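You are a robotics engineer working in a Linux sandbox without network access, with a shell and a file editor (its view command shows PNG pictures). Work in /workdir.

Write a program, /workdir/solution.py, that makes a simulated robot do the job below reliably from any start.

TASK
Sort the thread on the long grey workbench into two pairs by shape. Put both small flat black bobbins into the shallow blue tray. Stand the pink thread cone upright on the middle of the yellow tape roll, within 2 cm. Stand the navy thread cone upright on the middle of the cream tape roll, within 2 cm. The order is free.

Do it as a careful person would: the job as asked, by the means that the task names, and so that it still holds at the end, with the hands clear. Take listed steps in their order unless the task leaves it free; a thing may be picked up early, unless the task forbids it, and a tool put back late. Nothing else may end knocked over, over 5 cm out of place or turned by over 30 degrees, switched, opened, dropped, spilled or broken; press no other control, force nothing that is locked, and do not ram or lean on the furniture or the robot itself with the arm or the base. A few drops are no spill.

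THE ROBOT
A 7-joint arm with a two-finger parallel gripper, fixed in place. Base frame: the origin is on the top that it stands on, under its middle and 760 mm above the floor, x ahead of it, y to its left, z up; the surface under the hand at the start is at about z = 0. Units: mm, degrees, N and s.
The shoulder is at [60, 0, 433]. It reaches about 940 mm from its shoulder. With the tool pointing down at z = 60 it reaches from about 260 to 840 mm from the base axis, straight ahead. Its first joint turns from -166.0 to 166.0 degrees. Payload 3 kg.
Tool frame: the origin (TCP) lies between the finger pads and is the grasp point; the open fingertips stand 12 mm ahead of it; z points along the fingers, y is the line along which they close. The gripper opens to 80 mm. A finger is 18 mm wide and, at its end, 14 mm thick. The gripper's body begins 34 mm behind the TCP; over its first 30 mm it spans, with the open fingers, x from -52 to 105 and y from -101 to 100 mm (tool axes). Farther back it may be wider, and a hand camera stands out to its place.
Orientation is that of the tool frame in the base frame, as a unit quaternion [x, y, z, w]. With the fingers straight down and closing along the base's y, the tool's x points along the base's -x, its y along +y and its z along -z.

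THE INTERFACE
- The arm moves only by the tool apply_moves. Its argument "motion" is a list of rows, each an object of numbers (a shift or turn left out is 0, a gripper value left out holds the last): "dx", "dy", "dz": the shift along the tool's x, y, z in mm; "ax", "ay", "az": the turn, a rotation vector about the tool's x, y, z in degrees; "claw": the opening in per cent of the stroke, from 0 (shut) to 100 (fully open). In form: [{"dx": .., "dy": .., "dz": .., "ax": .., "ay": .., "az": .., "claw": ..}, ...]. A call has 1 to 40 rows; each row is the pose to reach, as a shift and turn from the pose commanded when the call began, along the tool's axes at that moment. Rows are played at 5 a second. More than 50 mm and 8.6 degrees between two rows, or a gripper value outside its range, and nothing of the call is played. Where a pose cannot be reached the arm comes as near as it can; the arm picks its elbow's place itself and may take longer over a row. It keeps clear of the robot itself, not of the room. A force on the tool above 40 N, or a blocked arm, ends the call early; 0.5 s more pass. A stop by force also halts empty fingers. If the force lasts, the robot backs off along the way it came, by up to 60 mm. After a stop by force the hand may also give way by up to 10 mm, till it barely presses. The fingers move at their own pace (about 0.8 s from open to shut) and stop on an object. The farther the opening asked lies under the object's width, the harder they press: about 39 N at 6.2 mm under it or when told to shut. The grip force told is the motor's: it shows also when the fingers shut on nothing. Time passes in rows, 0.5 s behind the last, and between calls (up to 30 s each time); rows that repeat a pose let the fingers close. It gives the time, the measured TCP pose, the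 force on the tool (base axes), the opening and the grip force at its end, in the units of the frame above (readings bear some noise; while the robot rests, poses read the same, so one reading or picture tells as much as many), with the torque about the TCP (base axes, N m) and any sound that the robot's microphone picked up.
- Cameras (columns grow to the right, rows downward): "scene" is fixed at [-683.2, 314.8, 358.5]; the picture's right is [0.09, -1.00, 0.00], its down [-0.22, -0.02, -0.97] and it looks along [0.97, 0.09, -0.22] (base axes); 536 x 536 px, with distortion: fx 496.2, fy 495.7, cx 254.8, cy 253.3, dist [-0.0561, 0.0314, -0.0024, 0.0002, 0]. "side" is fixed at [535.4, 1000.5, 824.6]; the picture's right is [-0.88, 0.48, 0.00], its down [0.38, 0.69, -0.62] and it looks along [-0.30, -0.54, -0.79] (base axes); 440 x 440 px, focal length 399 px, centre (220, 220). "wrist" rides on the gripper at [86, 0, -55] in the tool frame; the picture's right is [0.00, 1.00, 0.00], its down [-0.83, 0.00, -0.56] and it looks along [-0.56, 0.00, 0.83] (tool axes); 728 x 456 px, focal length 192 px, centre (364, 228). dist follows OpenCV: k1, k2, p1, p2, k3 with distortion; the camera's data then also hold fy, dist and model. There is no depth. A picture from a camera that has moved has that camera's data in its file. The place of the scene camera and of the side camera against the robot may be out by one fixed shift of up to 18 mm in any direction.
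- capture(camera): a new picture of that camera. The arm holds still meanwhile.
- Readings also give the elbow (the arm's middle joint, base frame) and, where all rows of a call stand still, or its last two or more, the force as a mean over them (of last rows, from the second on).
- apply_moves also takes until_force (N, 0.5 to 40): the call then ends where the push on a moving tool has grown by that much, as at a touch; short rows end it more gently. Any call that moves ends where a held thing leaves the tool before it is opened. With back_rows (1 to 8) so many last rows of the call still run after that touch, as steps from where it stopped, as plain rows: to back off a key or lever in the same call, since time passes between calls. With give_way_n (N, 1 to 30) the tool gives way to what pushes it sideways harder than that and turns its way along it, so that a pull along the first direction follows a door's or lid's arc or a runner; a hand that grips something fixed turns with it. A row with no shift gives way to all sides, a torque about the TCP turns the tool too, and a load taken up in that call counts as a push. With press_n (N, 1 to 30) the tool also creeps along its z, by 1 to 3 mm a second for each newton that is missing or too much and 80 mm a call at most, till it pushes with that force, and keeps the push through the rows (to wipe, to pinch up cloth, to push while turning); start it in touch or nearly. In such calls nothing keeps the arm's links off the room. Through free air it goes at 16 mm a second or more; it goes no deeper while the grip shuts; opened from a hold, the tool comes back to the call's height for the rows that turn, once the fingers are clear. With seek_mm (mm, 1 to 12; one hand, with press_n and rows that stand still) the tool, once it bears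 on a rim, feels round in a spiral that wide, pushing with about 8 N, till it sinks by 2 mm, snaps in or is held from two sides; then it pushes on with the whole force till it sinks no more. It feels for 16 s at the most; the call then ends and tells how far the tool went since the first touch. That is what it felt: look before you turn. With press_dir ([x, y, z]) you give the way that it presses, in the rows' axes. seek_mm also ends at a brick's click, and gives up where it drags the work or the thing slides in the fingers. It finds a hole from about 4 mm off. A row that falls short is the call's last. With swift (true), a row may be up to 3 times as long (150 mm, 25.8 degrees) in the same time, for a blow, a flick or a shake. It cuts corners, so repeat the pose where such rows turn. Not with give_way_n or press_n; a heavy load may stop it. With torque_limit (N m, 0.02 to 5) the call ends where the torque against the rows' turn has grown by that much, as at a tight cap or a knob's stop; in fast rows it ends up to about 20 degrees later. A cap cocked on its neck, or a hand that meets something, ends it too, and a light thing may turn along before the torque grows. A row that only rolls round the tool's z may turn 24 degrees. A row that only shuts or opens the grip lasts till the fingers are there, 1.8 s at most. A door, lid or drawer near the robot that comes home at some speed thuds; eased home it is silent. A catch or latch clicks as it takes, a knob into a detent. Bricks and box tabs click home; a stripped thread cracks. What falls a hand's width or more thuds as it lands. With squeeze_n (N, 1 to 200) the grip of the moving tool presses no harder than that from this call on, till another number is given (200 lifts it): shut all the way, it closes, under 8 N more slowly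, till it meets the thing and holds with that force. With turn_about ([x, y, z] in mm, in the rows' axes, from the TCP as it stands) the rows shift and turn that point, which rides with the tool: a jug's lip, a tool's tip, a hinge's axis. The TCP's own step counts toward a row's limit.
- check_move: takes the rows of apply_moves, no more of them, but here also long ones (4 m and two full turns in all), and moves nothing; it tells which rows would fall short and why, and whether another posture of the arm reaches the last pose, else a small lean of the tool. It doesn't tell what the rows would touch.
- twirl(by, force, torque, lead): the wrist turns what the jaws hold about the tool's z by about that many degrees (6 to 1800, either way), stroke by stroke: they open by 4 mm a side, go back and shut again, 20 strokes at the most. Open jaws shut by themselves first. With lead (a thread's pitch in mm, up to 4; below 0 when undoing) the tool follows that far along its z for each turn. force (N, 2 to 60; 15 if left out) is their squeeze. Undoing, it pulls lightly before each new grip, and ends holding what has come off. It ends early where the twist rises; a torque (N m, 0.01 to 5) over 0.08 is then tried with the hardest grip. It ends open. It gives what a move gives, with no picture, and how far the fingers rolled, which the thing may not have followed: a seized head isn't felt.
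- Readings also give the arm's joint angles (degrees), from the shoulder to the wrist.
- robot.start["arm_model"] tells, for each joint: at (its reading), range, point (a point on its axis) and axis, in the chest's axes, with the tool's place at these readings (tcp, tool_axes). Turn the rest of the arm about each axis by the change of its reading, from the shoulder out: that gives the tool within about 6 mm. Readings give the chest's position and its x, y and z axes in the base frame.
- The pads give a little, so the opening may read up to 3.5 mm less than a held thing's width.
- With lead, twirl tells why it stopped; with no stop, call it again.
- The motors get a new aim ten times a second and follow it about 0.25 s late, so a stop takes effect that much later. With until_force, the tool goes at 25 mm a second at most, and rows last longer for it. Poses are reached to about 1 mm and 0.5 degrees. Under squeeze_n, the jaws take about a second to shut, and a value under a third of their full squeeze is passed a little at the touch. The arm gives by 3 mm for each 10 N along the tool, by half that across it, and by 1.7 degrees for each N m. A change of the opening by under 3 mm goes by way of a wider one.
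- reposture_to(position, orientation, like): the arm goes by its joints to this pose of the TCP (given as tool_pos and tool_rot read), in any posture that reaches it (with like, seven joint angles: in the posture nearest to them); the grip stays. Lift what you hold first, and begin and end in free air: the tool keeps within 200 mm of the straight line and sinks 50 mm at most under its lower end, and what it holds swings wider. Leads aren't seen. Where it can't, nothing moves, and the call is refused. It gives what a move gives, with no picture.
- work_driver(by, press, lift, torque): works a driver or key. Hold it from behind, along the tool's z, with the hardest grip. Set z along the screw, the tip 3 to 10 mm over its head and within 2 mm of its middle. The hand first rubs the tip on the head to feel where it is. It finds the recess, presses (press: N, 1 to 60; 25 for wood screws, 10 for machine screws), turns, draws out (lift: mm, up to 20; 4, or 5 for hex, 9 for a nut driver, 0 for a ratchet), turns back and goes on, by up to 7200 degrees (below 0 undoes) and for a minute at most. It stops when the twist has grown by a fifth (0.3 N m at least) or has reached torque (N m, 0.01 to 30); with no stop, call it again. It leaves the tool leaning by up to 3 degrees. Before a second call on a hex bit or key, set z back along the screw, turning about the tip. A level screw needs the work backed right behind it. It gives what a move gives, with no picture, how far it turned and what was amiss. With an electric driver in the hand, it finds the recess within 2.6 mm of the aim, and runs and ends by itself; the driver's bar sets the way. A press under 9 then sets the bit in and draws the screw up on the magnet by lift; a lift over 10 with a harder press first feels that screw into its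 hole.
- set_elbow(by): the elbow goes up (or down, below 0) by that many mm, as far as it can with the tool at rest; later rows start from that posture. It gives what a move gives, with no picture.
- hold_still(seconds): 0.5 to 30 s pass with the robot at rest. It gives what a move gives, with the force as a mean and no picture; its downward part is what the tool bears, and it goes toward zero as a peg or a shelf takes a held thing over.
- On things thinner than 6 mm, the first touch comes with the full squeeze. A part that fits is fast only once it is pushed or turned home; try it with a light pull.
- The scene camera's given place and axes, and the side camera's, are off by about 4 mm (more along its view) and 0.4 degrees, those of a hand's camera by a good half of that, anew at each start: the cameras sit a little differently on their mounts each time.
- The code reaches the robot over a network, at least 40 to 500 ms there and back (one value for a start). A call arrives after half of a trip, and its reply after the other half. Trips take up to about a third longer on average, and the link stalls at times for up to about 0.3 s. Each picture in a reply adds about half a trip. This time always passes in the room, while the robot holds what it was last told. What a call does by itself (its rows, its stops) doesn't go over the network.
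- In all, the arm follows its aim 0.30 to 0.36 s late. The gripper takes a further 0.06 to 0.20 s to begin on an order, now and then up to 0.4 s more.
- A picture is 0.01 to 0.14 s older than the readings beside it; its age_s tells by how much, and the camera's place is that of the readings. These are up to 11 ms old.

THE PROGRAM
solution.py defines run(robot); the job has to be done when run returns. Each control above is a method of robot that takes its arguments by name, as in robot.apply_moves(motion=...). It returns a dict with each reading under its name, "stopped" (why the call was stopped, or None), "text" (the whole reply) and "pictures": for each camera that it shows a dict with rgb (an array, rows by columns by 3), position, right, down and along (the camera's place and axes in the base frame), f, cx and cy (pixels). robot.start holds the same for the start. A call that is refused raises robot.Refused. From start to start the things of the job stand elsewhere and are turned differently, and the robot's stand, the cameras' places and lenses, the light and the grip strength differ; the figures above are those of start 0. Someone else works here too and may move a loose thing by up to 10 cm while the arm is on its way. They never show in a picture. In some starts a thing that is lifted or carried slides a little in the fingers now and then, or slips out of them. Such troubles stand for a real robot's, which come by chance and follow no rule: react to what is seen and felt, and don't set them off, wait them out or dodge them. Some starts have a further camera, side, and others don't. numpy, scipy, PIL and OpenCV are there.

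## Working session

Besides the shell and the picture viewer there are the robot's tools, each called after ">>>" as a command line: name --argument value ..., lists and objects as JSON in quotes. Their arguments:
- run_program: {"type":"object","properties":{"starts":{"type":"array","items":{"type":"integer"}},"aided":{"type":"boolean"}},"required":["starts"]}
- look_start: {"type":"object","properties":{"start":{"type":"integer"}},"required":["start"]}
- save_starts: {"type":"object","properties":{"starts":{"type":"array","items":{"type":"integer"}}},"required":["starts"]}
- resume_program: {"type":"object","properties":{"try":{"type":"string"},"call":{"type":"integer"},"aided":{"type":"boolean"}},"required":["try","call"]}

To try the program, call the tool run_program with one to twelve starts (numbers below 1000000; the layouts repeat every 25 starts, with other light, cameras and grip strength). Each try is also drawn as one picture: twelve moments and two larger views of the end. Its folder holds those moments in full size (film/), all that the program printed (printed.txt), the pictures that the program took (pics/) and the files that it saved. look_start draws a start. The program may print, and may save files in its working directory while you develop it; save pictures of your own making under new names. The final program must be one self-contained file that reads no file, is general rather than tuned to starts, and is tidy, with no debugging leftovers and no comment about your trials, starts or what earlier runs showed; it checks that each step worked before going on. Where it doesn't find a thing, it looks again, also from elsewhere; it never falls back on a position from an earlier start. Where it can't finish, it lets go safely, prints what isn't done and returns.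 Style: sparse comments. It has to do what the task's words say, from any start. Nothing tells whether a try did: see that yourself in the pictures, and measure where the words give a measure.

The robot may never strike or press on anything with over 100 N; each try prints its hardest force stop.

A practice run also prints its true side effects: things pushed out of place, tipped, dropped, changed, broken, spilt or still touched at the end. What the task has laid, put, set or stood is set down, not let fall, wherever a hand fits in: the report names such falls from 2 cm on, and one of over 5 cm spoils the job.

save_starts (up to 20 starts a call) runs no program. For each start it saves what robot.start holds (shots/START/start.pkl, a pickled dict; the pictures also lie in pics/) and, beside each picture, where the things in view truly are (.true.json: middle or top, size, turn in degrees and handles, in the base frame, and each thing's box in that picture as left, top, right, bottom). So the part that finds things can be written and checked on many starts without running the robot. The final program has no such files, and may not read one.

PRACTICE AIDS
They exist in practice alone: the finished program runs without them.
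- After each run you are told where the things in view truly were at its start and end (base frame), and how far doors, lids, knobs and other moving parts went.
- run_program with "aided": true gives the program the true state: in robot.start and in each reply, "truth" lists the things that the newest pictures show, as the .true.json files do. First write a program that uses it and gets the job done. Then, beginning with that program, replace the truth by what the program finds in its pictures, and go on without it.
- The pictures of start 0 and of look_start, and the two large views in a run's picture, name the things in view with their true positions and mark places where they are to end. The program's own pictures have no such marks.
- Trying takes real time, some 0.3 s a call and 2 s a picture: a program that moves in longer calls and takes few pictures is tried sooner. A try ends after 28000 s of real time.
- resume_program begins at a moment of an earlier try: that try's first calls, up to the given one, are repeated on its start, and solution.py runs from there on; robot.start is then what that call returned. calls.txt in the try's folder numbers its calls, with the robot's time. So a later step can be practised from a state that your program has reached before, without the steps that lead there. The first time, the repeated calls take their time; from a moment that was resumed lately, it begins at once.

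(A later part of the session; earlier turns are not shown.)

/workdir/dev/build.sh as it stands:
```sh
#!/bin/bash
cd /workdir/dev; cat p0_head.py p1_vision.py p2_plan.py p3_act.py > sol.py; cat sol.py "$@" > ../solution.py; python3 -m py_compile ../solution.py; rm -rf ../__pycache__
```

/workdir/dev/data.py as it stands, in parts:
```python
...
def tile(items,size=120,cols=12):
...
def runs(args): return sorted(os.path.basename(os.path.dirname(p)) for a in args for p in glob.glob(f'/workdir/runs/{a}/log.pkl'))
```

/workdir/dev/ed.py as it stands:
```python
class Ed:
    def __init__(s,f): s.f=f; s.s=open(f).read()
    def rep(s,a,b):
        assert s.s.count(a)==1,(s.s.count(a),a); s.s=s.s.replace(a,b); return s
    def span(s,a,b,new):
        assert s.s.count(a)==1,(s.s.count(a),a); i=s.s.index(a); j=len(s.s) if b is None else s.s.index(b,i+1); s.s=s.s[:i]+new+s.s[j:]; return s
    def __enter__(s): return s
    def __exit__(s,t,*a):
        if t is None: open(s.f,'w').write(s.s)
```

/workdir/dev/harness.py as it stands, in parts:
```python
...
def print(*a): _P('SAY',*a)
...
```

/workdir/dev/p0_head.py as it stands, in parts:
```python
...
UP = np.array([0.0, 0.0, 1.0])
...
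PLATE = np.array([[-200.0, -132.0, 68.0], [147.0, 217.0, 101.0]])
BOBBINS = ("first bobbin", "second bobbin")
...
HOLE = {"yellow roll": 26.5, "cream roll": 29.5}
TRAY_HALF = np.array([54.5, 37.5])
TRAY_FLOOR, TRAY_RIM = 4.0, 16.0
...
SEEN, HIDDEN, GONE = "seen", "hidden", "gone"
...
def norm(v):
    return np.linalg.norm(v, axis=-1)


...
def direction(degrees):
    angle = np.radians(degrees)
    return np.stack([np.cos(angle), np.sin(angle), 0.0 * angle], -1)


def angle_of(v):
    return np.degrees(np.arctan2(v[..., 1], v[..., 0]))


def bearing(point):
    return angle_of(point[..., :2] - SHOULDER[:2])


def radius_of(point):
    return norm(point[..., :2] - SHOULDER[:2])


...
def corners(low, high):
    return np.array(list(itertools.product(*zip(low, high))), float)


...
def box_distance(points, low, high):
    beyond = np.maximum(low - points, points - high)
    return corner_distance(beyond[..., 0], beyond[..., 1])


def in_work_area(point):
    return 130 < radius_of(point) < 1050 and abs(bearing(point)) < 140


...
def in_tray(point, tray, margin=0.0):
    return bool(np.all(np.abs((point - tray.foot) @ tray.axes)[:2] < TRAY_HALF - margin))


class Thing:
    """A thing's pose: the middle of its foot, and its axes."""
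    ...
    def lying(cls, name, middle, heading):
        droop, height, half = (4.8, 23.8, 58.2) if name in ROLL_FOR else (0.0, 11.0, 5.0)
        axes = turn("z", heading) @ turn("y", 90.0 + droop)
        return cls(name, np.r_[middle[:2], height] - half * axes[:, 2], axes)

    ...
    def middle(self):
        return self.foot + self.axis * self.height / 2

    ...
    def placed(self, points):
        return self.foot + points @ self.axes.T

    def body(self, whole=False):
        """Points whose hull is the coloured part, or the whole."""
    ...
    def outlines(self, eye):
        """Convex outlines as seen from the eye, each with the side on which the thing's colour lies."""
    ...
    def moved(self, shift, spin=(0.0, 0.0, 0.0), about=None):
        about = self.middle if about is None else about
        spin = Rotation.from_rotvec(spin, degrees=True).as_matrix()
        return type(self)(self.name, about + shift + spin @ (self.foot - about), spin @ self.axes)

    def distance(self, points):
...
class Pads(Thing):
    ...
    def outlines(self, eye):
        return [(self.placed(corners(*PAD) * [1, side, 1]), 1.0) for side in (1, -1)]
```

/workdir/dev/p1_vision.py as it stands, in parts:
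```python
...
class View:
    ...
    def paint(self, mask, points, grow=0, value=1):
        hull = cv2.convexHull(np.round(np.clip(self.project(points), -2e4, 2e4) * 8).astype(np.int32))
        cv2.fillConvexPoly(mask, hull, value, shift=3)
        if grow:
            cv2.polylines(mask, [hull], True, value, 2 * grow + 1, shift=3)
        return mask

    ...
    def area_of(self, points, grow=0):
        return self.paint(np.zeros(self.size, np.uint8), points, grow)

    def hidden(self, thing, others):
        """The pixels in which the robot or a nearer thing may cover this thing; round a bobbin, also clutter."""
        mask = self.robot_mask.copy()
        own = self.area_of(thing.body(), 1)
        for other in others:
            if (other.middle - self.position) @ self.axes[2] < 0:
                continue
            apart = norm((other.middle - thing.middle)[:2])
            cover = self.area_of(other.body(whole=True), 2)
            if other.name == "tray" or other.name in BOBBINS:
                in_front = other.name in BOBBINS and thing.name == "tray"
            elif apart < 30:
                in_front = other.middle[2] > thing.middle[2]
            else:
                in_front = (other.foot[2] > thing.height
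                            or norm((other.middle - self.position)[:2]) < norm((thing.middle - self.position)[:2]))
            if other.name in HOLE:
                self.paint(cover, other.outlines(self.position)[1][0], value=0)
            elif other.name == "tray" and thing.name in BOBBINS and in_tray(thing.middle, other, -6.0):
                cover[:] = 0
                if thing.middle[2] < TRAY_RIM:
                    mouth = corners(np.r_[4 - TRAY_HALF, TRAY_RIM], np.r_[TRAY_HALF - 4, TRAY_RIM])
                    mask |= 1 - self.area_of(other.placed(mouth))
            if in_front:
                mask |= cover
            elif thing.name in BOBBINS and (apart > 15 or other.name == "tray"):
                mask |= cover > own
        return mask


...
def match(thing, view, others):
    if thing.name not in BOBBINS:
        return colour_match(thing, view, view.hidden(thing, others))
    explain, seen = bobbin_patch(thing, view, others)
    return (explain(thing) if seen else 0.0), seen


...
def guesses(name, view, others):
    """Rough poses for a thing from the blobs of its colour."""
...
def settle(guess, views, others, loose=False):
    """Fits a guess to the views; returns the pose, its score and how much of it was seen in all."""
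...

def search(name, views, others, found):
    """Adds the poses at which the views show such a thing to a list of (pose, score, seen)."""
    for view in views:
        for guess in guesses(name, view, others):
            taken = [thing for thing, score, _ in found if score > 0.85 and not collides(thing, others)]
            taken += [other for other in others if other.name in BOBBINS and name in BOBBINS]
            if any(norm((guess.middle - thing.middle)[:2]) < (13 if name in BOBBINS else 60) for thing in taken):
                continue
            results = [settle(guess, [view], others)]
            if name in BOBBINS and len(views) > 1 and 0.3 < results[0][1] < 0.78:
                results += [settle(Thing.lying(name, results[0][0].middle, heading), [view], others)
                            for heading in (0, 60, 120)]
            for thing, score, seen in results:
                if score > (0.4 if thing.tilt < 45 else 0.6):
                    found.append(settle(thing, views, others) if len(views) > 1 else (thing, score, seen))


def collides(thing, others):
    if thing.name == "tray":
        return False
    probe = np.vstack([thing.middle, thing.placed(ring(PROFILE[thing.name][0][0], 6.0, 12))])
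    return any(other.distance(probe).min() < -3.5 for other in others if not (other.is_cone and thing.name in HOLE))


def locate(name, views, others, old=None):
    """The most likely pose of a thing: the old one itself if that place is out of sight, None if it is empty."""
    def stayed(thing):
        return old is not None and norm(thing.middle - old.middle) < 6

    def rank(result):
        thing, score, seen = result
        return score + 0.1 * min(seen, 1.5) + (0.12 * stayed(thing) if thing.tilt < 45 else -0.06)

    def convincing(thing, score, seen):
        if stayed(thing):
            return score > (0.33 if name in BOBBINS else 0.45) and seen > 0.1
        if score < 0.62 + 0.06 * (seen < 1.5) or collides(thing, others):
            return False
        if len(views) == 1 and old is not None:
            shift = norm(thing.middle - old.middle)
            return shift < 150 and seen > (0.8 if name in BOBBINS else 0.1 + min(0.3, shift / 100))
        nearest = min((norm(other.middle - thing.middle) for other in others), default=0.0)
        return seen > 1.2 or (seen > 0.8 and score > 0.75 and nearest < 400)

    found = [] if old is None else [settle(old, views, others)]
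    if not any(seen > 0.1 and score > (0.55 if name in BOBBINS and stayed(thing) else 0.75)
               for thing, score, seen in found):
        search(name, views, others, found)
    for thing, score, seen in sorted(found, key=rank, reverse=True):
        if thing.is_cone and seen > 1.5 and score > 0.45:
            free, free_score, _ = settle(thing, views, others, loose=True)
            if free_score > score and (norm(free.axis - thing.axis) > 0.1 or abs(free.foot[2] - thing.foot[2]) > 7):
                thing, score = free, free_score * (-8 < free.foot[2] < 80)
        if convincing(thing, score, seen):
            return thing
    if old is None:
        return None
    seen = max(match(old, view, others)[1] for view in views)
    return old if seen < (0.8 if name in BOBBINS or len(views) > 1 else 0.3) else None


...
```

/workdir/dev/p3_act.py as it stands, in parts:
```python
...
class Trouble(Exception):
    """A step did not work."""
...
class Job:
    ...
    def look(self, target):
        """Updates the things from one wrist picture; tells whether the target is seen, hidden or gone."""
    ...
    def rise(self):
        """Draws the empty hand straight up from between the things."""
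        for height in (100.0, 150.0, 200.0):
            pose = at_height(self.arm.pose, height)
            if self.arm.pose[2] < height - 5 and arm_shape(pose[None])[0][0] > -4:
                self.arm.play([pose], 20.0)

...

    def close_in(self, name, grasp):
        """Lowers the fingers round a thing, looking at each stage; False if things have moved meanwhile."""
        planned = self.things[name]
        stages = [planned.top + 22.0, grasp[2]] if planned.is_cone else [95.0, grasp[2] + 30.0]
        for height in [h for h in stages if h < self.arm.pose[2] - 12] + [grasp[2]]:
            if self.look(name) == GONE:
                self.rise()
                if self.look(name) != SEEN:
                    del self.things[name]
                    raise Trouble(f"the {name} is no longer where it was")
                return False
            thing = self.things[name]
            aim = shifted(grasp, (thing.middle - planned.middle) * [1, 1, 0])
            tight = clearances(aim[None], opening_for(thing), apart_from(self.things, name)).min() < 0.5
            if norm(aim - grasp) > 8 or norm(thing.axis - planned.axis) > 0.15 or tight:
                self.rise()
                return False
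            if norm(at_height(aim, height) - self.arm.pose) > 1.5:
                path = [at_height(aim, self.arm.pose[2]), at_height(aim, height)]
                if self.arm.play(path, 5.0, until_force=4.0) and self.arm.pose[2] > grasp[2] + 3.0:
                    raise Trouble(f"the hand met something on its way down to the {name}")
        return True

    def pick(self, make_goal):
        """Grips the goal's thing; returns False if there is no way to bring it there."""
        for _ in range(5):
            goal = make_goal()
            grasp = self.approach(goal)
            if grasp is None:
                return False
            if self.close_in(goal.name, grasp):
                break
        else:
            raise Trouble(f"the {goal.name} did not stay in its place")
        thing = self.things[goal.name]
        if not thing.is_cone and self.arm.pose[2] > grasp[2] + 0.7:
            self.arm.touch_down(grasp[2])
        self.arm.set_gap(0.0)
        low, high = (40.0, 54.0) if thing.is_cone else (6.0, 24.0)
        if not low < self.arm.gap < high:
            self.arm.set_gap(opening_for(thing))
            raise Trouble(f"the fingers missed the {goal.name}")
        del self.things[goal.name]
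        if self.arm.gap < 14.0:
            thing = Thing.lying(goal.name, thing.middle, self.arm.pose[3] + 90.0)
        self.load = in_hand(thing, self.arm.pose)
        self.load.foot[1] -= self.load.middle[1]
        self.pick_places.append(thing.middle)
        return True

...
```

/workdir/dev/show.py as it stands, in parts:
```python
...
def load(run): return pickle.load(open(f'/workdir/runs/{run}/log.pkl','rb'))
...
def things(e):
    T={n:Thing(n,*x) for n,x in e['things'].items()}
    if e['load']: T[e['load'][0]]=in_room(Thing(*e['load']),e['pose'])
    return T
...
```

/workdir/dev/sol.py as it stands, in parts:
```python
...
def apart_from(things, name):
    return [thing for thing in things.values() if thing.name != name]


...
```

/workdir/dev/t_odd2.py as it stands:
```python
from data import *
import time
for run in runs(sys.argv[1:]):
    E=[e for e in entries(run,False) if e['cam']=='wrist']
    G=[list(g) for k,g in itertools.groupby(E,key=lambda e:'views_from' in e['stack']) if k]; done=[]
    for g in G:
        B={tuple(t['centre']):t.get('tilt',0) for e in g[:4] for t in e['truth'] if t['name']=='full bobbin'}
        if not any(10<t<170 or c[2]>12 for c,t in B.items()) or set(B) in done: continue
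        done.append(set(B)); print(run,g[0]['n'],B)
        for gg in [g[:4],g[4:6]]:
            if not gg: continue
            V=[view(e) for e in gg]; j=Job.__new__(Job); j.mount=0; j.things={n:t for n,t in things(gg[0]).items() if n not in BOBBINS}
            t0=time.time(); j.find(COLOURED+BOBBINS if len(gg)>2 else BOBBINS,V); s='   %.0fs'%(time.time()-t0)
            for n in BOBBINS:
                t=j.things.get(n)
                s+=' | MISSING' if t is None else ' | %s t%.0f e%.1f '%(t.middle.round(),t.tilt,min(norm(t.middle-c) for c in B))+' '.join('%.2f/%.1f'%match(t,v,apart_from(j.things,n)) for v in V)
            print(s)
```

View /workdir/pics/z.png

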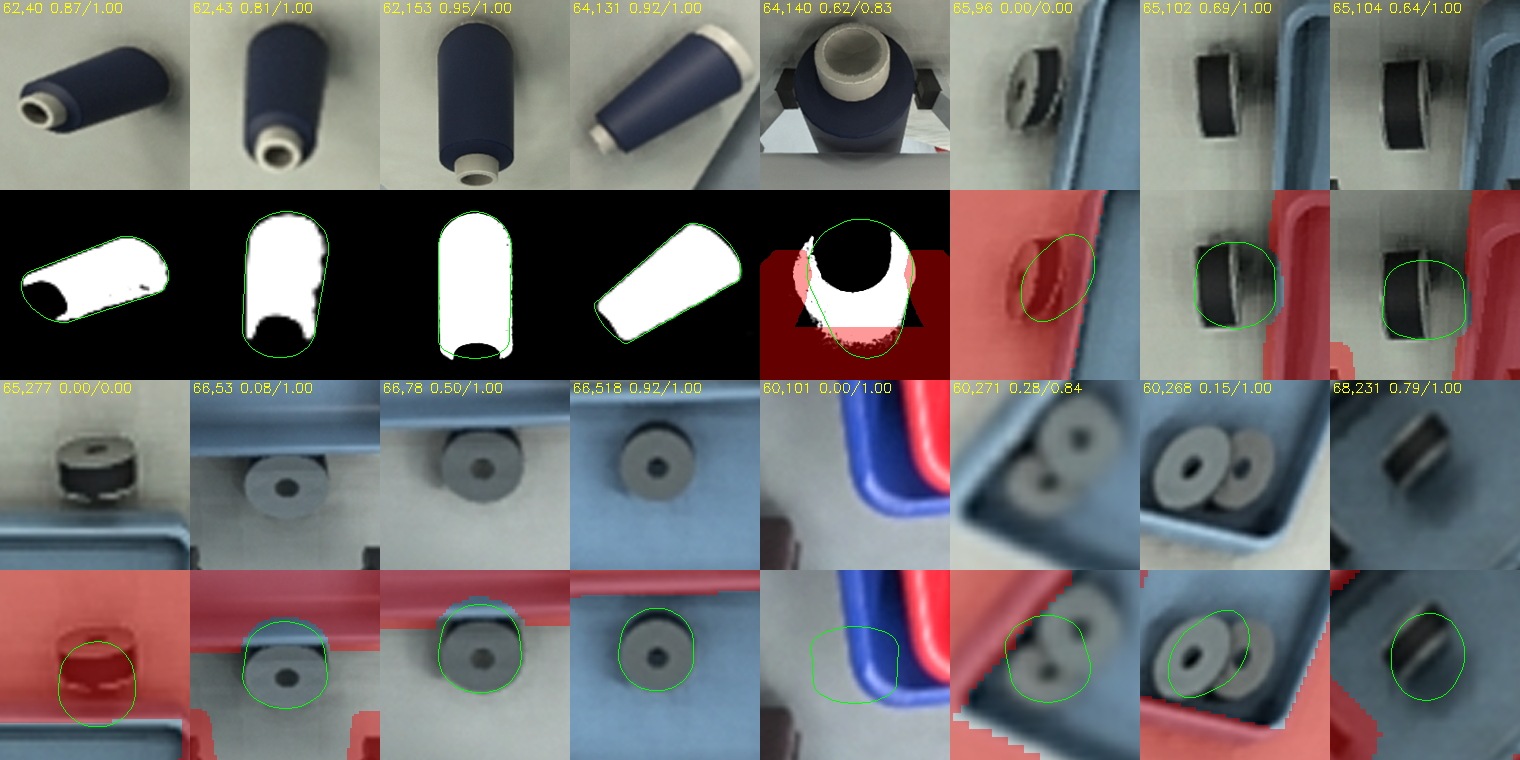

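```bash
cd /workdir/dev && export OMP_NUM_THREADS=1 && python3 - <<'E'
from ed import Ed
with Ed('p0_head.py') as e:
    e.rep("    return 130 < radius_of(point) < 1050 and abs(bearing(point)) < 140\n",
          "    return box_distance(point[:2], *PLATE[:, :2]) > -5 and radius_of(point) < 1050 and abs(bearing(point)) < 140\n")
with Ed('p1_vision.py') as e:
    e.span('''            apart = norm((other.middle - thing.middle)[:2])''','''            if in_front:''','''            apart = norm((other.middle - thing.middle)[:2])
            cover = self.area_of(other.body(whole=True), 2)
            if other.name in HOLE:
                self.paint(cover, other.outlines(self.position)[1][0], value=0)
            if other.name == "tray" and thing.name in BOBBINS:
                if thing.middle[2] > TRAY_RIM:
                    continue
                nearer = thing.middle + 5.0 * direction(angle_of(self.position - thing.middle))
                in_front = other.distance(nearer) < other.distance(thing.middle) - 1.0
                if in_tray(thing.middle, other):
                    mouth = corners(np.r_[4 - TRAY_HALF, TRAY_RIM], np.r_[TRAY_HALF - 4, TRAY_RIM])
                    cover, in_front = 1 - self.area_of(other.placed(mouth)), True
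            elif other.name == "tray" or other.name in BOBBINS:
                in_front = thing.name == "tray"
            elif apart < 30:
                in_front = other.middle[2] > thing.middle[2]
            else:
                in_front = (other.foot[2] > thing.height - 3
                            or norm((other.middle - self.position)[:2]) < norm((thing.middle - self.position)[:2]))
''')
    e.span('def search(name','def collides','''def other_stances(bobbin, views, others):
    """Fits a flat bobbin as standing on its edge, and the other way round."""
    if bobbin.tilt > 45:
        return [settle(Thing(bobbin.name, bobbin.middle), views, others)]
    ways = [Thing.lying(bobbin.name, bobbin.middle, heading) for heading in (0, 60, 120)]
    return [settle(way, views, others) for way in ways]


def search(name, views, others, found):
    """Adds the poses at which the views show such a thing to a list of (pose, score, seen)."""
    for view in views:
        for guess in guesses(name, view, others):
            taken = [thing for thing, score, _ in found if score > 0.85 and not collides(thing, others)]
            taken += [other for other in others if other.name in BOBBINS and name in BOBBINS]
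            if any(norm((guess.middle - thing.middle)[:2]) < (13 if name in BOBBINS else 60) for thing in taken):
                continue
            results = [settle(guess, [view], others)]
            if name in BOBBINS and len(views) > 1 and 0.3 < results[0][1] < 0.7:
                results += other_stances(results[0][0], [view], others)
            for thing, score, seen in results:
                if score > (0.4 if thing.tilt < 45 else 0.6):
                    found.append(settle(thing, views, others) if len(views) > 1 else (thing, score, seen))


''')
    e.rep('''def locate(name''','''def reconsider(result, views, others):
    """Tests whether a bobbin rests another way, or whether a cone leans on something."""
    thing, score, seen = result
    if thing.name in BOBBINS and score < 0.82:
        return max([result] + [other for other in other_stances(thing, views, others)
                               if other[1] > score + 0.04 and other[2] > 0.8 * seen and not collides(other[0], others)],
                   key=lambda other: other[1])
    if thing.is_cone and seen > 1.5 and any(other.distance(thing.body(whole=True)).min() < 12 for other in others):
        free = settle(thing, views, others, loose=True)
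        if free[1] > score and norm(free[0].axis - thing.axis) > 0.1 and -8 < free[0].bottom < 60:
            return settle(free[0].moved(max(0.0, -free[0].bottom) * UP), views, others)
    return result


def locate(name''')
    e.span('''    for thing, score, seen in sorted(found, key=rank, reverse=True):''','''    if old is None:''','''    for place, result in enumerate(sorted(found, key=rank, reverse=True)):
        if place < 4 and result[1] > 0.33:
            result = reconsider(result, views, others)
        if convincing(*result):
            return result[0]
''')
    e.rep('''        return seen > 1.2 or (seen > 0.8 and score > 0.75 and nearest < 400)
''','''        if seen > 1.2:
            return thing.tilt < 45 or nearest < 200 or score > 0.72
        return seen > 0.8 and score > 0.75 and nearest < 400
''')
with Ed('p3_act.py') as e:
    e.span('''    def close_in(self, name, grasp):''','''            thing = self.things[name]
            aim =''','''    def close_in(self, name, grasp, wary):
        """Lowers the fingers round a thing, looking at each stage; False if things have moved meanwhile."""
        planned = self.things[name]
        stages = [planned.top + 22.0, grasp[2]] if planned.is_cone else [95.0, grasp[2] + 30.0]
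        for stage, height in enumerate([h for h in stages if h < self.arm.pose[2] - 12] + [grasp[2]]):
            if self.look(name) == GONE and (wary or stage == 0):
                self.rise()
                if self.look(name) != SEEN:
                    self.lose(name, f"the {name} is no longer where it was")
                return False
''')
    e.rep('''                    raise Trouble(f"the hand met something on its way down to the {name}")''','''                    self.lose(name, f"the hand met something on its way down to the {name}")''')
    e.rep('''    def close_in(''','''    def lose(self, name, reason):
        """Drops what is known of a thing, so that it is searched for afresh."""
        del self.things[name]
        raise Trouble(reason)

    def close_in(''')
    e.rep('''        for _ in range(5):
            goal = make_goal()''','''        for attempt in range(5):
            goal = make_goal()''')
    e.rep("self.close_in(goal.name, grasp):","self.close_in(goal.name, grasp, wary=attempt < 2):")
    e.rep('''            raise Trouble(f"the {goal.name} did not stay in its place")''','''            self.lose(goal.name, f"the {goal.name} did not stay in its place")''')
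    e.rep('''            raise Trouble(f"the fingers missed the {goal.name}")''','''            self.lose(goal.name, f"the fingers missed the {goal.name}")''')
E
./build.sh harness.py; cat > t_look.py <<'E'
from data import *
# replays single looks at bobbins from the logged belief
I=[];N=0
for run in runs(sys.argv[1:]):
    last=None
    for e in load(run):
        if e['cam']!='wrist' or e['load'] or 'look' not in e['stack']: continue
        T=things(e); v=None
        for n in BOBBINS:
            if n not in T or norm((T[n].middle-e['pose'][:3])[:2])>50: continue
            B=[t for t in e['truth'] if t['name']=='full bobbin' and norm(T[n].middle-t['centre'])<14]
            if not B: continue
            v=v or view(e); o=apart_from(T,n); t=locate(n,[v],o,T[n]); N+=1; edge=45<B[0].get('tilt',0)<135
            if t is None or (t is not T[n] and ((t.tilt>45)!=edge or norm((t.middle-B[0]['centre'])[:2])>4.5)):
                I.append((v,t or T[n],'%s,%d T%d\n%s'%(run[9:],e['n'],B[0].get('tilt',0),'GONE' if t is None else 't%.0f %.2f e%.0f'%(t.tilt,match(t,v,o)[0],norm((t.middle-B[0]['centre'])[:2])))))
print(N,len(I)); tile(I[:36],130)
E
(python3 t_odd2.py '029*' '022*47' > /tmp/o.txt &) ; python3 t_look.py '019*' '02[0-9]*'; cat /tmp/o.txt
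```

```text
464 23
```

View /workdir/pics/z.png

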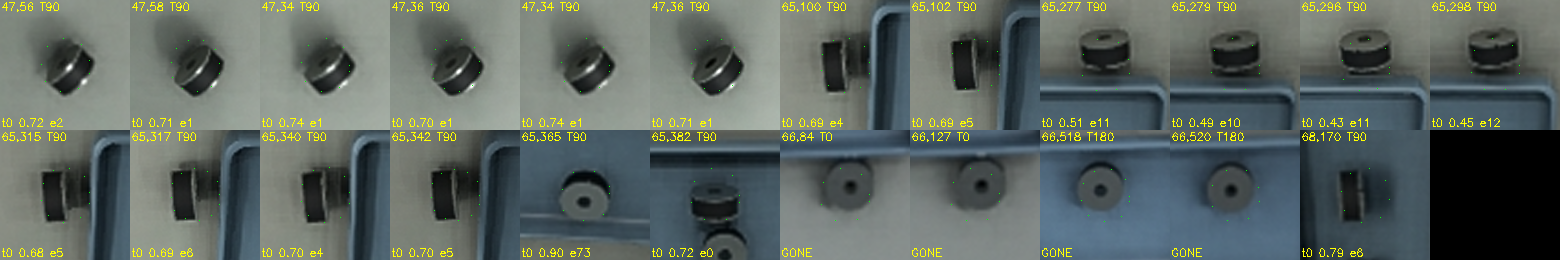

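```bash
cd /workdir/dev; ls; wc -l p*.py harness.py; cat build.sh; cat /tmp/o.txt | head -60
```

```text
build.sh
col.py
common.py
data.py
ed.py
harness.py
lib0.py
only_survey.py
p0_head.py
p1_vision.py
p2_plan.py
p3_act.py
show.py
sm.py
sol.py
t2.py
t3.py
t4.py
t5.py
t6.py
t7.py
t_b.py
t_col.py
t_dbg.py
t_empty.py
t_fp.py
t_fp2.py
t_hand.py
t_hand2.py
t_look.py
t_map.py
t_odd.py
t_odd2.py
t_one.py
t_plan.py
t_score.py
t_start.py
t_survey.py
t_tile.py
t_when.py
x.py
x_drop.py
x_moved.py
x_slide.py
  196 p0_head.py
  500 p1_vision.py
  287 p2_plan.py
  573 p3_act.py
   73 harness.py
 1629 total
#!/bin/bash
cd /workdir/dev; cat p0_head.py p1_vision.py p2_plan.py p3_act.py > sol.py; cat sol.py "$@" > ../solution.py; python3 -m py_compile ../solution.py; rm -rf ../__pycache__
```

```bash
cd /workdir/dev; cat p0_head.py p1_vision.py | head -420
```

```text
"""Sorts the thread: both bobbins into the tray, each cone upright on its tape roll."""
import collections
import functools
import heapq
import itertools

import cv2
import numpy as np
from scipy.ndimage import map_coordinates
from scipy.optimize import minimize
from scipy.spatial.transform import Rotation

UP = np.array([0.0, 0.0, 1.0])
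SHOULDER = np.array([60.0, 0.0, 433.0])
PLATE = np.array([[-200.0, -132.0, 68.0], [147.0, 217.0, 101.0]])
BOBBINS = ("first bobbin", "second bobbin")
ROLL_FOR = {"pink cone": "yellow roll", "navy cone": "cream roll"}

# Outlines of the round things as (radius, height) rings.
THREAD = ((28.0, 9.0), (31.4, 12.3), (22.8, 103.7), (13.0, 106.3))
PROFILE = {
    "pink cone": THREAD,
    "navy cone": THREAD,
    "yellow roll": ((38.7, 0.5), (38.7, 14.0)),
    "cream roll": ((42.7, 0.5), (42.7, 45.0)),
    "spool": ((13.0, 0.5), (14.0, 43.0)),
    "first bobbin": ((11.0, 0.0), (11.0, 10.0)),
    "second bobbin": ((11.0, 0.0), (11.0, 10.0)),
}
CONE_CORE = ((28.0, 0.0), (13.0, 106.3), (12.5, 116.4))
TAPER = 0.19  # width that a cone loses for each mm of height
HOLE = {"yellow roll": 26.5, "cream roll": 29.5}
TRAY_HALF = np.array([54.5, 37.5])
TRAY_FLOOR, TRAY_RIM = 4.0, 16.0
PAD = ((-8.9, 39.8, -5.4), (8.9, 48.8, 9.1))
COLOURED = ("yellow roll", "cream roll", "pink cone", "navy cone", "tray", "spool")
SEEN, HIDDEN, GONE = "seen", "hidden", "gone"

# The way out from behind the stand's post: hand places with headings, then joint angles.
ROUND_THE_POST = ((-130, 375, 25), (-220, 350, 55), (-320, 240, 100), (-350, 60, 150))
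OVER_THE_BASE = ((150, -25, 35, 155, 15, 50, 0), (155, -50, 30, 140, 8, 55, 0), (155, -65, 25, 115, 0, 50, 0),
                 (155, -60, 0, 105, 0, -10, 0), (70, -60, 0, 105, 0, -10, 0), (70, -65, 0, 115, 0, 50, 0),
                 (70, -60, 0, 135, 0, 100, 0), (70, -10, 0, 137, 0, 70, 0))


# Geometry

def norm(v):
    return np.linalg.norm(v, axis=-1)


def ramp(x, zero, one):
    return np.clip((x - zero) / (one - zero), 0.0, 1.0)


def wrap(degrees, low=-180.0):
    return (degrees - low) % 360.0 + low


def direction(degrees):
    angle = np.radians(degrees)
    return np.stack([np.cos(angle), np.sin(angle), 0.0 * angle], -1)


def angle_of(v):
    return np.degrees(np.arctan2(v[..., 1], v[..., 0]))


def bearing(point):
    return angle_of(point[..., :2] - SHOULDER[:2])


def radius_of(point):
    return norm(point[..., :2] - SHOULDER[:2])


def turn(axis, degrees):
    return Rotation.from_euler(axis, degrees, degrees=True).as_matrix()


def ring(radius, height, count=60):
    return radius * direction(np.arange(count) * 360.0 / count) + height * UP


def corners(low, high):
    return np.array(list(itertools.product(*zip(low, high))), float)


def corner_distance(a, b):
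    return np.hypot(np.maximum(a, 0), np.maximum(b, 0)) + np.minimum(np.maximum(a, b), 0)


def box_distance(points, low, high):
    beyond = np.maximum(low - points, points - high)
    return corner_distance(beyond[..., 0], beyond[..., 1])


def in_work_area(point):
    return box_distance(point[:2], *PLATE[:, :2]) > -5 and radius_of(point) < 1050 and abs(bearing(point)) < 140


def top_of(roll):
    return roll.foot + roll.height * UP


def in_tray(point, tray, margin=0.0):
    return bool(np.all(np.abs((point - tray.foot) @ tray.axes)[:2] < TRAY_HALF - margin))


class Thing:
    """A thing's pose: the middle of its foot, and its axes."""

    def __init__(self, name, foot, axes=None):
        self.name = name
        self.foot = np.array(foot, float)
        self.axes = np.eye(3) if axes is None else axes
        self.is_cone = name in ROLL_FOR
        self.doubt = 20.0

    @classmethod
    def lying(cls, name, middle, heading):
        droop, height, half = (4.8, 23.8, 58.2) if name in ROLL_FOR else (0.0, 11.0, 5.0)
        axes = turn("z", heading) @ turn("y", 90.0 + droop)
        return cls(name, np.r_[middle[:2], height] - half * axes[:, 2], axes)

    @property
    def axis(self):
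        return self.axes[:, 2]

    @property
    def height(self):
        if self.is_cone:
            return CONE_CORE[-1][1]
        return TRAY_RIM if self.name == "tray" else PROFILE[self.name][-1][1]

    @property
    def middle(self):
        return self.foot + self.axis * self.height / 2

    @property
    def bottom(self):
        return self.body(whole=True)[:, 2].min()

    @property
    def top(self):
        return self.body(whole=True)[:, 2].max()

    @property
    def tilt(self):
        return np.degrees(np.arccos(np.clip(self.axis[2], -1, 1)))

    def placed(self, points):
        return self.foot + points @ self.axes.T

    def body(self, whole=False):
        """Points whose hull is the coloured part, or the whole."""
        if self.name == "tray":
            round_off = ring(1.0, 0.0, 24) @ turn("z", 7.5)
            core = np.sign(round_off) * np.r_[TRAY_HALF - 7.0, 0.0]
            return self.placed(np.vstack([core + 5 * round_off + UP, core + 7 * round_off + 15.5 * UP]))
        rings = PROFILE[self.name] + (CONE_CORE if whole and self.is_cone else ())
        return self.placed(np.vstack([ring(*r) for r in rings]))

    def outlines(self, eye):
        """Convex outlines as seen from the eye, each with the side on which the thing's colour lies."""
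        outlines = [(self.body(), 1.0)]
        if self.name in HOLE:
            outlines.append((self.placed(ring(HOLE[self.name], self.height)), -1.0))
        elif self.is_cone and (eye - self.foot) @ self.axis > self.height:
            outlines.append((self.placed(np.vstack([ring(*r) for r in CONE_CORE[1:]])), -1.0))
        return outlines

    def moved(self, shift, spin=(0.0, 0.0, 0.0), about=None):
        about = self.middle if about is None else about
        spin = Rotation.from_rotvec(spin, degrees=True).as_matrix()
        return type(self)(self.name, about + shift + spin @ (self.foot - about), spin @ self.axes)

    def distance(self, points):
        local = (points - self.foot) @ self.axes
        z = local[..., 2]
        if self.name == "tray":
            side = np.abs(box_distance(local[..., :2], 3 - TRAY_HALF, TRAY_HALF - 3)) - 3
        else:
            radii, heights = zip(*PROFILE[self.name][:3])
            side = np.hypot(local[..., 0], local[..., 1]) - np.interp(z, heights, radii)
        return corner_distance(side, np.maximum(-z, z - self.height))


class Pads(Thing):
    """The dark pads of the open fingers."""

    height = 0.0

    def outlines(self, eye):
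        return [(self.placed(corners(*PAD) * [1, side, 1]), 1.0) for side in (1, -1)]


# Seeing

def log_colour(rgb):
    """Redness, blueness and lightness."""
    log = np.log(rgb + 6.0)
    return log[..., 0] - log[..., 1], log[..., 2] - log[..., 1], log[..., 1]


class View:
    """One picture with its camera and a likelihood map for each colour."""

    def __init__(self, picture, hand=None):
        self.rgb = np.asarray(picture["rgb"], np.float32)
        self.size = self.rgb.shape[:2]
        self.position = np.array(picture["position"], float)
        self.axes = np.array([picture["right"], picture["down"], picture["along"]], float)
        self.focal = np.array([picture["f"], picture.get("fy") or picture["f"]], float)
        self.centre = np.array([picture["cx"], picture["cy"]], float) - 0.5
        self.dist = np.zeros(5) if picture.get("dist") is None else np.array(picture["dist"], float)
        self.hand = hand
        self.soft = cv2.GaussianBlur(self.rgb, (0, 0), 0.7)
        self.maps = {}
        self.robot_mask = np.zeros(self.size, np.uint8)

    def project(self, points):
        local = (points - self.position) @ self.axes.T
        xy = local[..., :2] / np.maximum(local[..., 2:], 5.0)
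        r2 = np.minimum((xy ** 2).sum(-1, keepdims=True), 1.0)
        return xy * (1 + self.dist[0] * r2 + self.dist[1] * r2 ** 2) * self.focal + self.centre

    def rays(self, pixels):
        xy = (pixels - self.centre) / self.focal
        r2 = np.minimum((xy ** 2).sum(-1, keepdims=True), 1.0)
        xy = xy / (1 + self.dist[0] * r2 + self.dist[1] * r2 ** 2)
        return xy @ self.axes[:2] + self.axes[2]

    def ground(self, pixels, height):
        rays = self.rays(pixels)
        return self.position + rays * (height - self.position[2]) / np.minimum(rays[..., 2:], -1e-3)

    def mm_per_pixel(self, point):
        return max((point - self.position) @ self.axes[2], 5.0) / self.focal[0]

    def paint(self, mask, points, grow=0, value=1):
        hull = cv2.convexHull(np.round(np.clip(self.project(points), -2e4, 2e4) * 8).astype(np.int32))
        cv2.fillConvexPoly(mask, hull, value, shift=3)
        if grow:
            cv2.polylines(mask, [hull], True, value, 2 * grow + 1, shift=3)
        return mask

    def sample(self, image, pixels):
        return map_coordinates(image, [pixels[..., 1], pixels[..., 0]], order=1, mode="nearest", output=float)

    def shows(self, pixels, hidden):
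        inside = np.all((pixels > 1) & (pixels < np.array(self.size[::-1]) - 2), -1)
        return inside & (self.sample(hidden, pixels) < 0.01)

    def mask_robot(self):
        mask = np.zeros(self.size, np.uint8)
        self.paint(mask, corners(*PLATE))
        if self.hand is not None:
            tcp, axes, gap = self.hand
            for side in (1, -1):
                tip = corners((-10, side * (gap / 2 - 1), -7), (10, side * (gap / 2 + 16), 13))
                root = corners((-12, side * (gap / 2 + 6), -38), (12, side * (gap / 2 + 28), -24))
                self.paint(mask, tcp + np.vstack([tip, root]) @ axes.T, 2)
            mask[int(self.project(tcp + axes @ [21.0, 0.0, -32.0])[1]):] = 1
        self.robot_mask = mask

    def grey_pixels(self):
        self.mask_robot()
        pixels = np.mgrid[0:self.size[1]:6, 0:self.size[0]:6].reshape(2, -1).T
        colour = np.stack(log_colour(self.soft[pixels[:, 1], pixels[:, 0]]), 1)
        radius = radius_of(self.ground(pixels, 0.0))
        free = self.robot_mask[pixels[:, 1], pixels[:, 0]] == 0
        return colour[free & (radius > 250) & (radius < 950) & (norm(colour[:, :2] + 0.03) < 0.2)]

    def classify(self, tint):
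        """Makes the colour maps, given the tint that the bench has in this camera."""
        grey = self.grey_pixels()
        bench = grey[norm(grey[:, :2] - tint) < 0.04]
        balanced = self.soft / np.exp([tint[0], 0.0, tint[1]], dtype=np.float32)
        red, blue, light = log_colour(balanced)
        light = light - np.median(bench[:, 2] if len(bench) > 30 else light)
        self.maps = {
            "pink cone": ramp(red, 0.08, 0.16) * ramp(red, 0.5, 0.4) * ramp(np.abs(blue), 0.15, 0.09),
            "navy cone": ramp(blue + 1.2 * red, 0.02, 0.07) * ramp(blue, 0.06, 0.12) * ramp(blue, 0.6, 0.48)
            * ramp(light, -0.4, -0.65),
            "yellow roll": ramp(-blue - 1.6 * red, 0.03, 0.12) * ramp(-blue, 0.25, 0.33) * ramp(red, 0.08, 0.13)
            * ramp(red, 0.45, 0.35),
            "cream roll": ramp(-blue - red, 0.035, 0.075) * ramp(red - blue, 0.11, 0.19) * ramp(-blue, 0.42, 0.32)
            * ramp(red, 0.19, 0.15),
            "tray": ramp(blue - red, 0.16, 0.26) * ramp(-red, 0.07, 0.12) * ramp(blue, 0.42, 0.32)
            * ramp(blue + 1.5 * red, 0.06, 0.0),
            "spool": ramp(red, 0.13, 0.19) * ramp(-blue - 0.5 * red, 0.0, 0.06) * ramp(blue + 2.2 * red, -0.05, 0.1),
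            "pads": ramp(light, -0.7, -1.1),
            "bench": ramp(np.hypot(red, blue), 0.11, 0.07) * ramp(light, -1.5, -1.2),
            "neutral": ramp(np.hypot(red + 0.03, blue - 0.05), 0.24, 0.15),
            "light": light,
            "blueness": balanced[..., 2] - balanced[..., 0],
        }

    def area_of(self, points, grow=0):
        return self.paint(np.zeros(self.size, np.uint8), points, grow)

    def hidden(self, thing, others):
        """The pixels in which the robot or a nearer thing may cover this thing; round a bobbin, also clutter."""
        mask = self.robot_mask.copy()
        own = self.area_of(thing.body(), 1)
        for other in others:
            if (other.middle - self.position) @ self.axes[2] < 0:
                continue
            apart = norm((other.middle - thing.middle)[:2])
            cover = self.area_of(other.body(whole=True), 2)
            if other.name in HOLE:
                self.paint(cover, other.outlines(self.position)[1][0], value=0)
            if other.name == "tray" and thing.name in BOBBINS:
                if thing.middle[2] > TRAY_RIM:
                    continue
                nearer = thing.middle + 5.0 * direction(angle_of(self.position - thing.middle))
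                in_front = other.distance(nearer) < other.distance(thing.middle) - 1.0
                if in_tray(thing.middle, other):
                    mouth = corners(np.r_[4 - TRAY_HALF, TRAY_RIM], np.r_[TRAY_HALF - 4, TRAY_RIM])
                    cover, in_front = 1 - self.area_of(other.placed(mouth)), True
            elif other.name == "tray" or other.name in BOBBINS:
                in_front = thing.name == "tray"
            elif apart < 30:
                in_front = other.middle[2] > thing.middle[2]
            else:
                in_front = (other.foot[2] > thing.height - 3
                            or norm((other.middle - self.position)[:2]) < norm((thing.middle - self.position)[:2]))
            if in_front:
                mask |= cover
            elif thing.name in BOBBINS and (apart > 15 or other.name == "tray"):
                mask |= cover > own
        return mask


def bench_tint(views):
    """The bench is the brighter and warmer of the greys around the work."""
    grey = np.vstack([view.grey_pixels() for view in views])
    if len(grey) < 20:
        return np.array([-0.01, -0.06])
    grey = grey[grey[:, 2] >= np.percentile(grey[:, 2], 40)]
    return np.median(grey[grey[:, 1] <= np.percentile(grey[:, 1], 80), :2], axis=0)


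def outline_points(view, points):
    """Evenly spread points of a convex outline, with their outward normals in the picture."""
    pixels = view.project(points)
    order = cv2.convexHull(pixels.astype(np.float32), returnPoints=False)[:, 0]
    order = np.r_[order, order[0]]
    sides = np.diff(pixels[order], axis=0)
    run = np.r_[0.0, np.cumsum(norm(sides) + 1e-9)]
    count = int(np.clip(run[-1] / 2.5, 16, 120))
    at = (np.arange(count) + 0.5) * run[-1] / count
    side = np.searchsorted(run, at) - 1
    share = ((at - run[side]) / np.diff(run)[side])[:, None]
    spots = points[order[side]] * (1 - share) + points[order[side + 1]] * share
    normals = sides[side][:, ::-1] * [1, -1] / np.diff(run)[side, None]
    return spots, normals


def find_edges(view, thing, hidden, span):
    """For points of the outline: how far along the normal the colour's edge lies, and how clear it is."""
    parts = [(outline_points(view, points), sign) for points, sign in thing.outlines(view.position)]
    spots = np.vstack([part[0] for part, _ in parts])
    normals = np.vstack([part[1] * sign for part, sign in parts])
    offsets = np.arange(-span - 3.0, span + 3.01, 0.5)
    pixels = view.project(spots)[:, None] + normals[:, None] * offsets[:, None]
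    likely = view.sample(view.maps[thing.name], pixels)
    rgb = np.stack([view.sample(view.rgb[..., k], pixels) for k in range(3)], -1)
    shown = view.shows(pixels, hidden)
    fall = np.maximum(likely[:, :-8] - likely[:, 8:], 0) * shown[:, :-8] * shown[:, 8:]
    strength = fall * norm(rgb[:, 3:-5] - rgb[:, 5:-3])
    offsets = offsets[4:-4]
    best = np.argmax(strength / (1 + (offsets / span) ** 2), 1)
    peak = strength ** 2 * (np.abs(offsets - offsets[best, None]) < 1.1) + 1e-12
    return spots, normals, (peak @ offsets) / peak.sum(1), fall[np.arange(len(best)), best]


def edge_match(thing, view, hidden, span=2):
    _, _, miss, clear = find_edges(view, thing, hidden, span)
    return np.mean(clear * np.exp(-2 * (miss / span) ** 2))


def fit(thing, views, masks, free, reaches=(14.0, 10.0, 7.0, 4.0, 2.5, 2.0, 2.0)):
    """Moves a thing till its outline lies on the edges; free lists which of x, y, z and the turns may change."""
    for reach in reaches:
        matrix, vector = 0.02 * np.eye(len(free)), np.zeros(len(free))
        for view, hidden in zip(views, masks):
            span = np.round(np.clip(reach / view.mm_per_pixel(thing.middle), 2, 24))
            spots, normals, miss, weight = find_edges(view, thing, hidden, span)
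            weight = weight / (1 + (miss / (0.35 * span)) ** 2)
            flows = [np.eye(3)[k] if k < 3 else np.radians(np.cross(np.eye(3)[k - 3], spots - thing.middle))
                     for k in free]
            slopes = np.array([((view.project(spots + flow) - view.project(spots)) * normals).sum(1)
                               for flow in flows])
            matrix += (slopes * weight) @ slopes.T
            vector += (slopes * weight) @ miss
        step = np.zeros(6)
        step[list(free)] = np.linalg.solve(matrix, vector)
        step *= reach / max(norm(step), reach)
        thing = thing.moved(step[:3], step[3:])
    return thing


def fit_in_hand(cone, view):
    """Fits a cone between the fingers, which may have slid or swung since it was last seen."""
    tcp, axes, _ = view.hand
    mask, reaches = view.robot_mask, (4.0, 3.0, 2.0, 2.0, 1.5)
    starts = [cone.moved(-slide * UP).moved(0.0, swing * axes[:, 1], tcp)
              for slide in (0, -8, -4, 4, 8, 12, 16, 21, 26) for swing in (0, -5, 5, -11, 11, -18, 18)]
    starts = [cone] + sorted(starts[1:], key=lambda start: -edge_match(start, view, mask, 8))[:3]
    fits = [fit(start, [view], [mask], range(6), reaches) for start in starts]
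    return max(fits, key=lambda pose: edge_match(pose, view, mask) - 0.002 * norm(pose.foot - cone.foot))


def colour_match(thing, view, hidden):
    """How well the colour fills the outline and ends there, and how much of the thing is in view."""
    pixels = view.project(thing.body())
    area = cv2.contourArea(cv2.convexHull(pixels.astype(np.float32)))
    if (thing.middle - view.position) @ view.axes[2] < 30 or area < 10:
```

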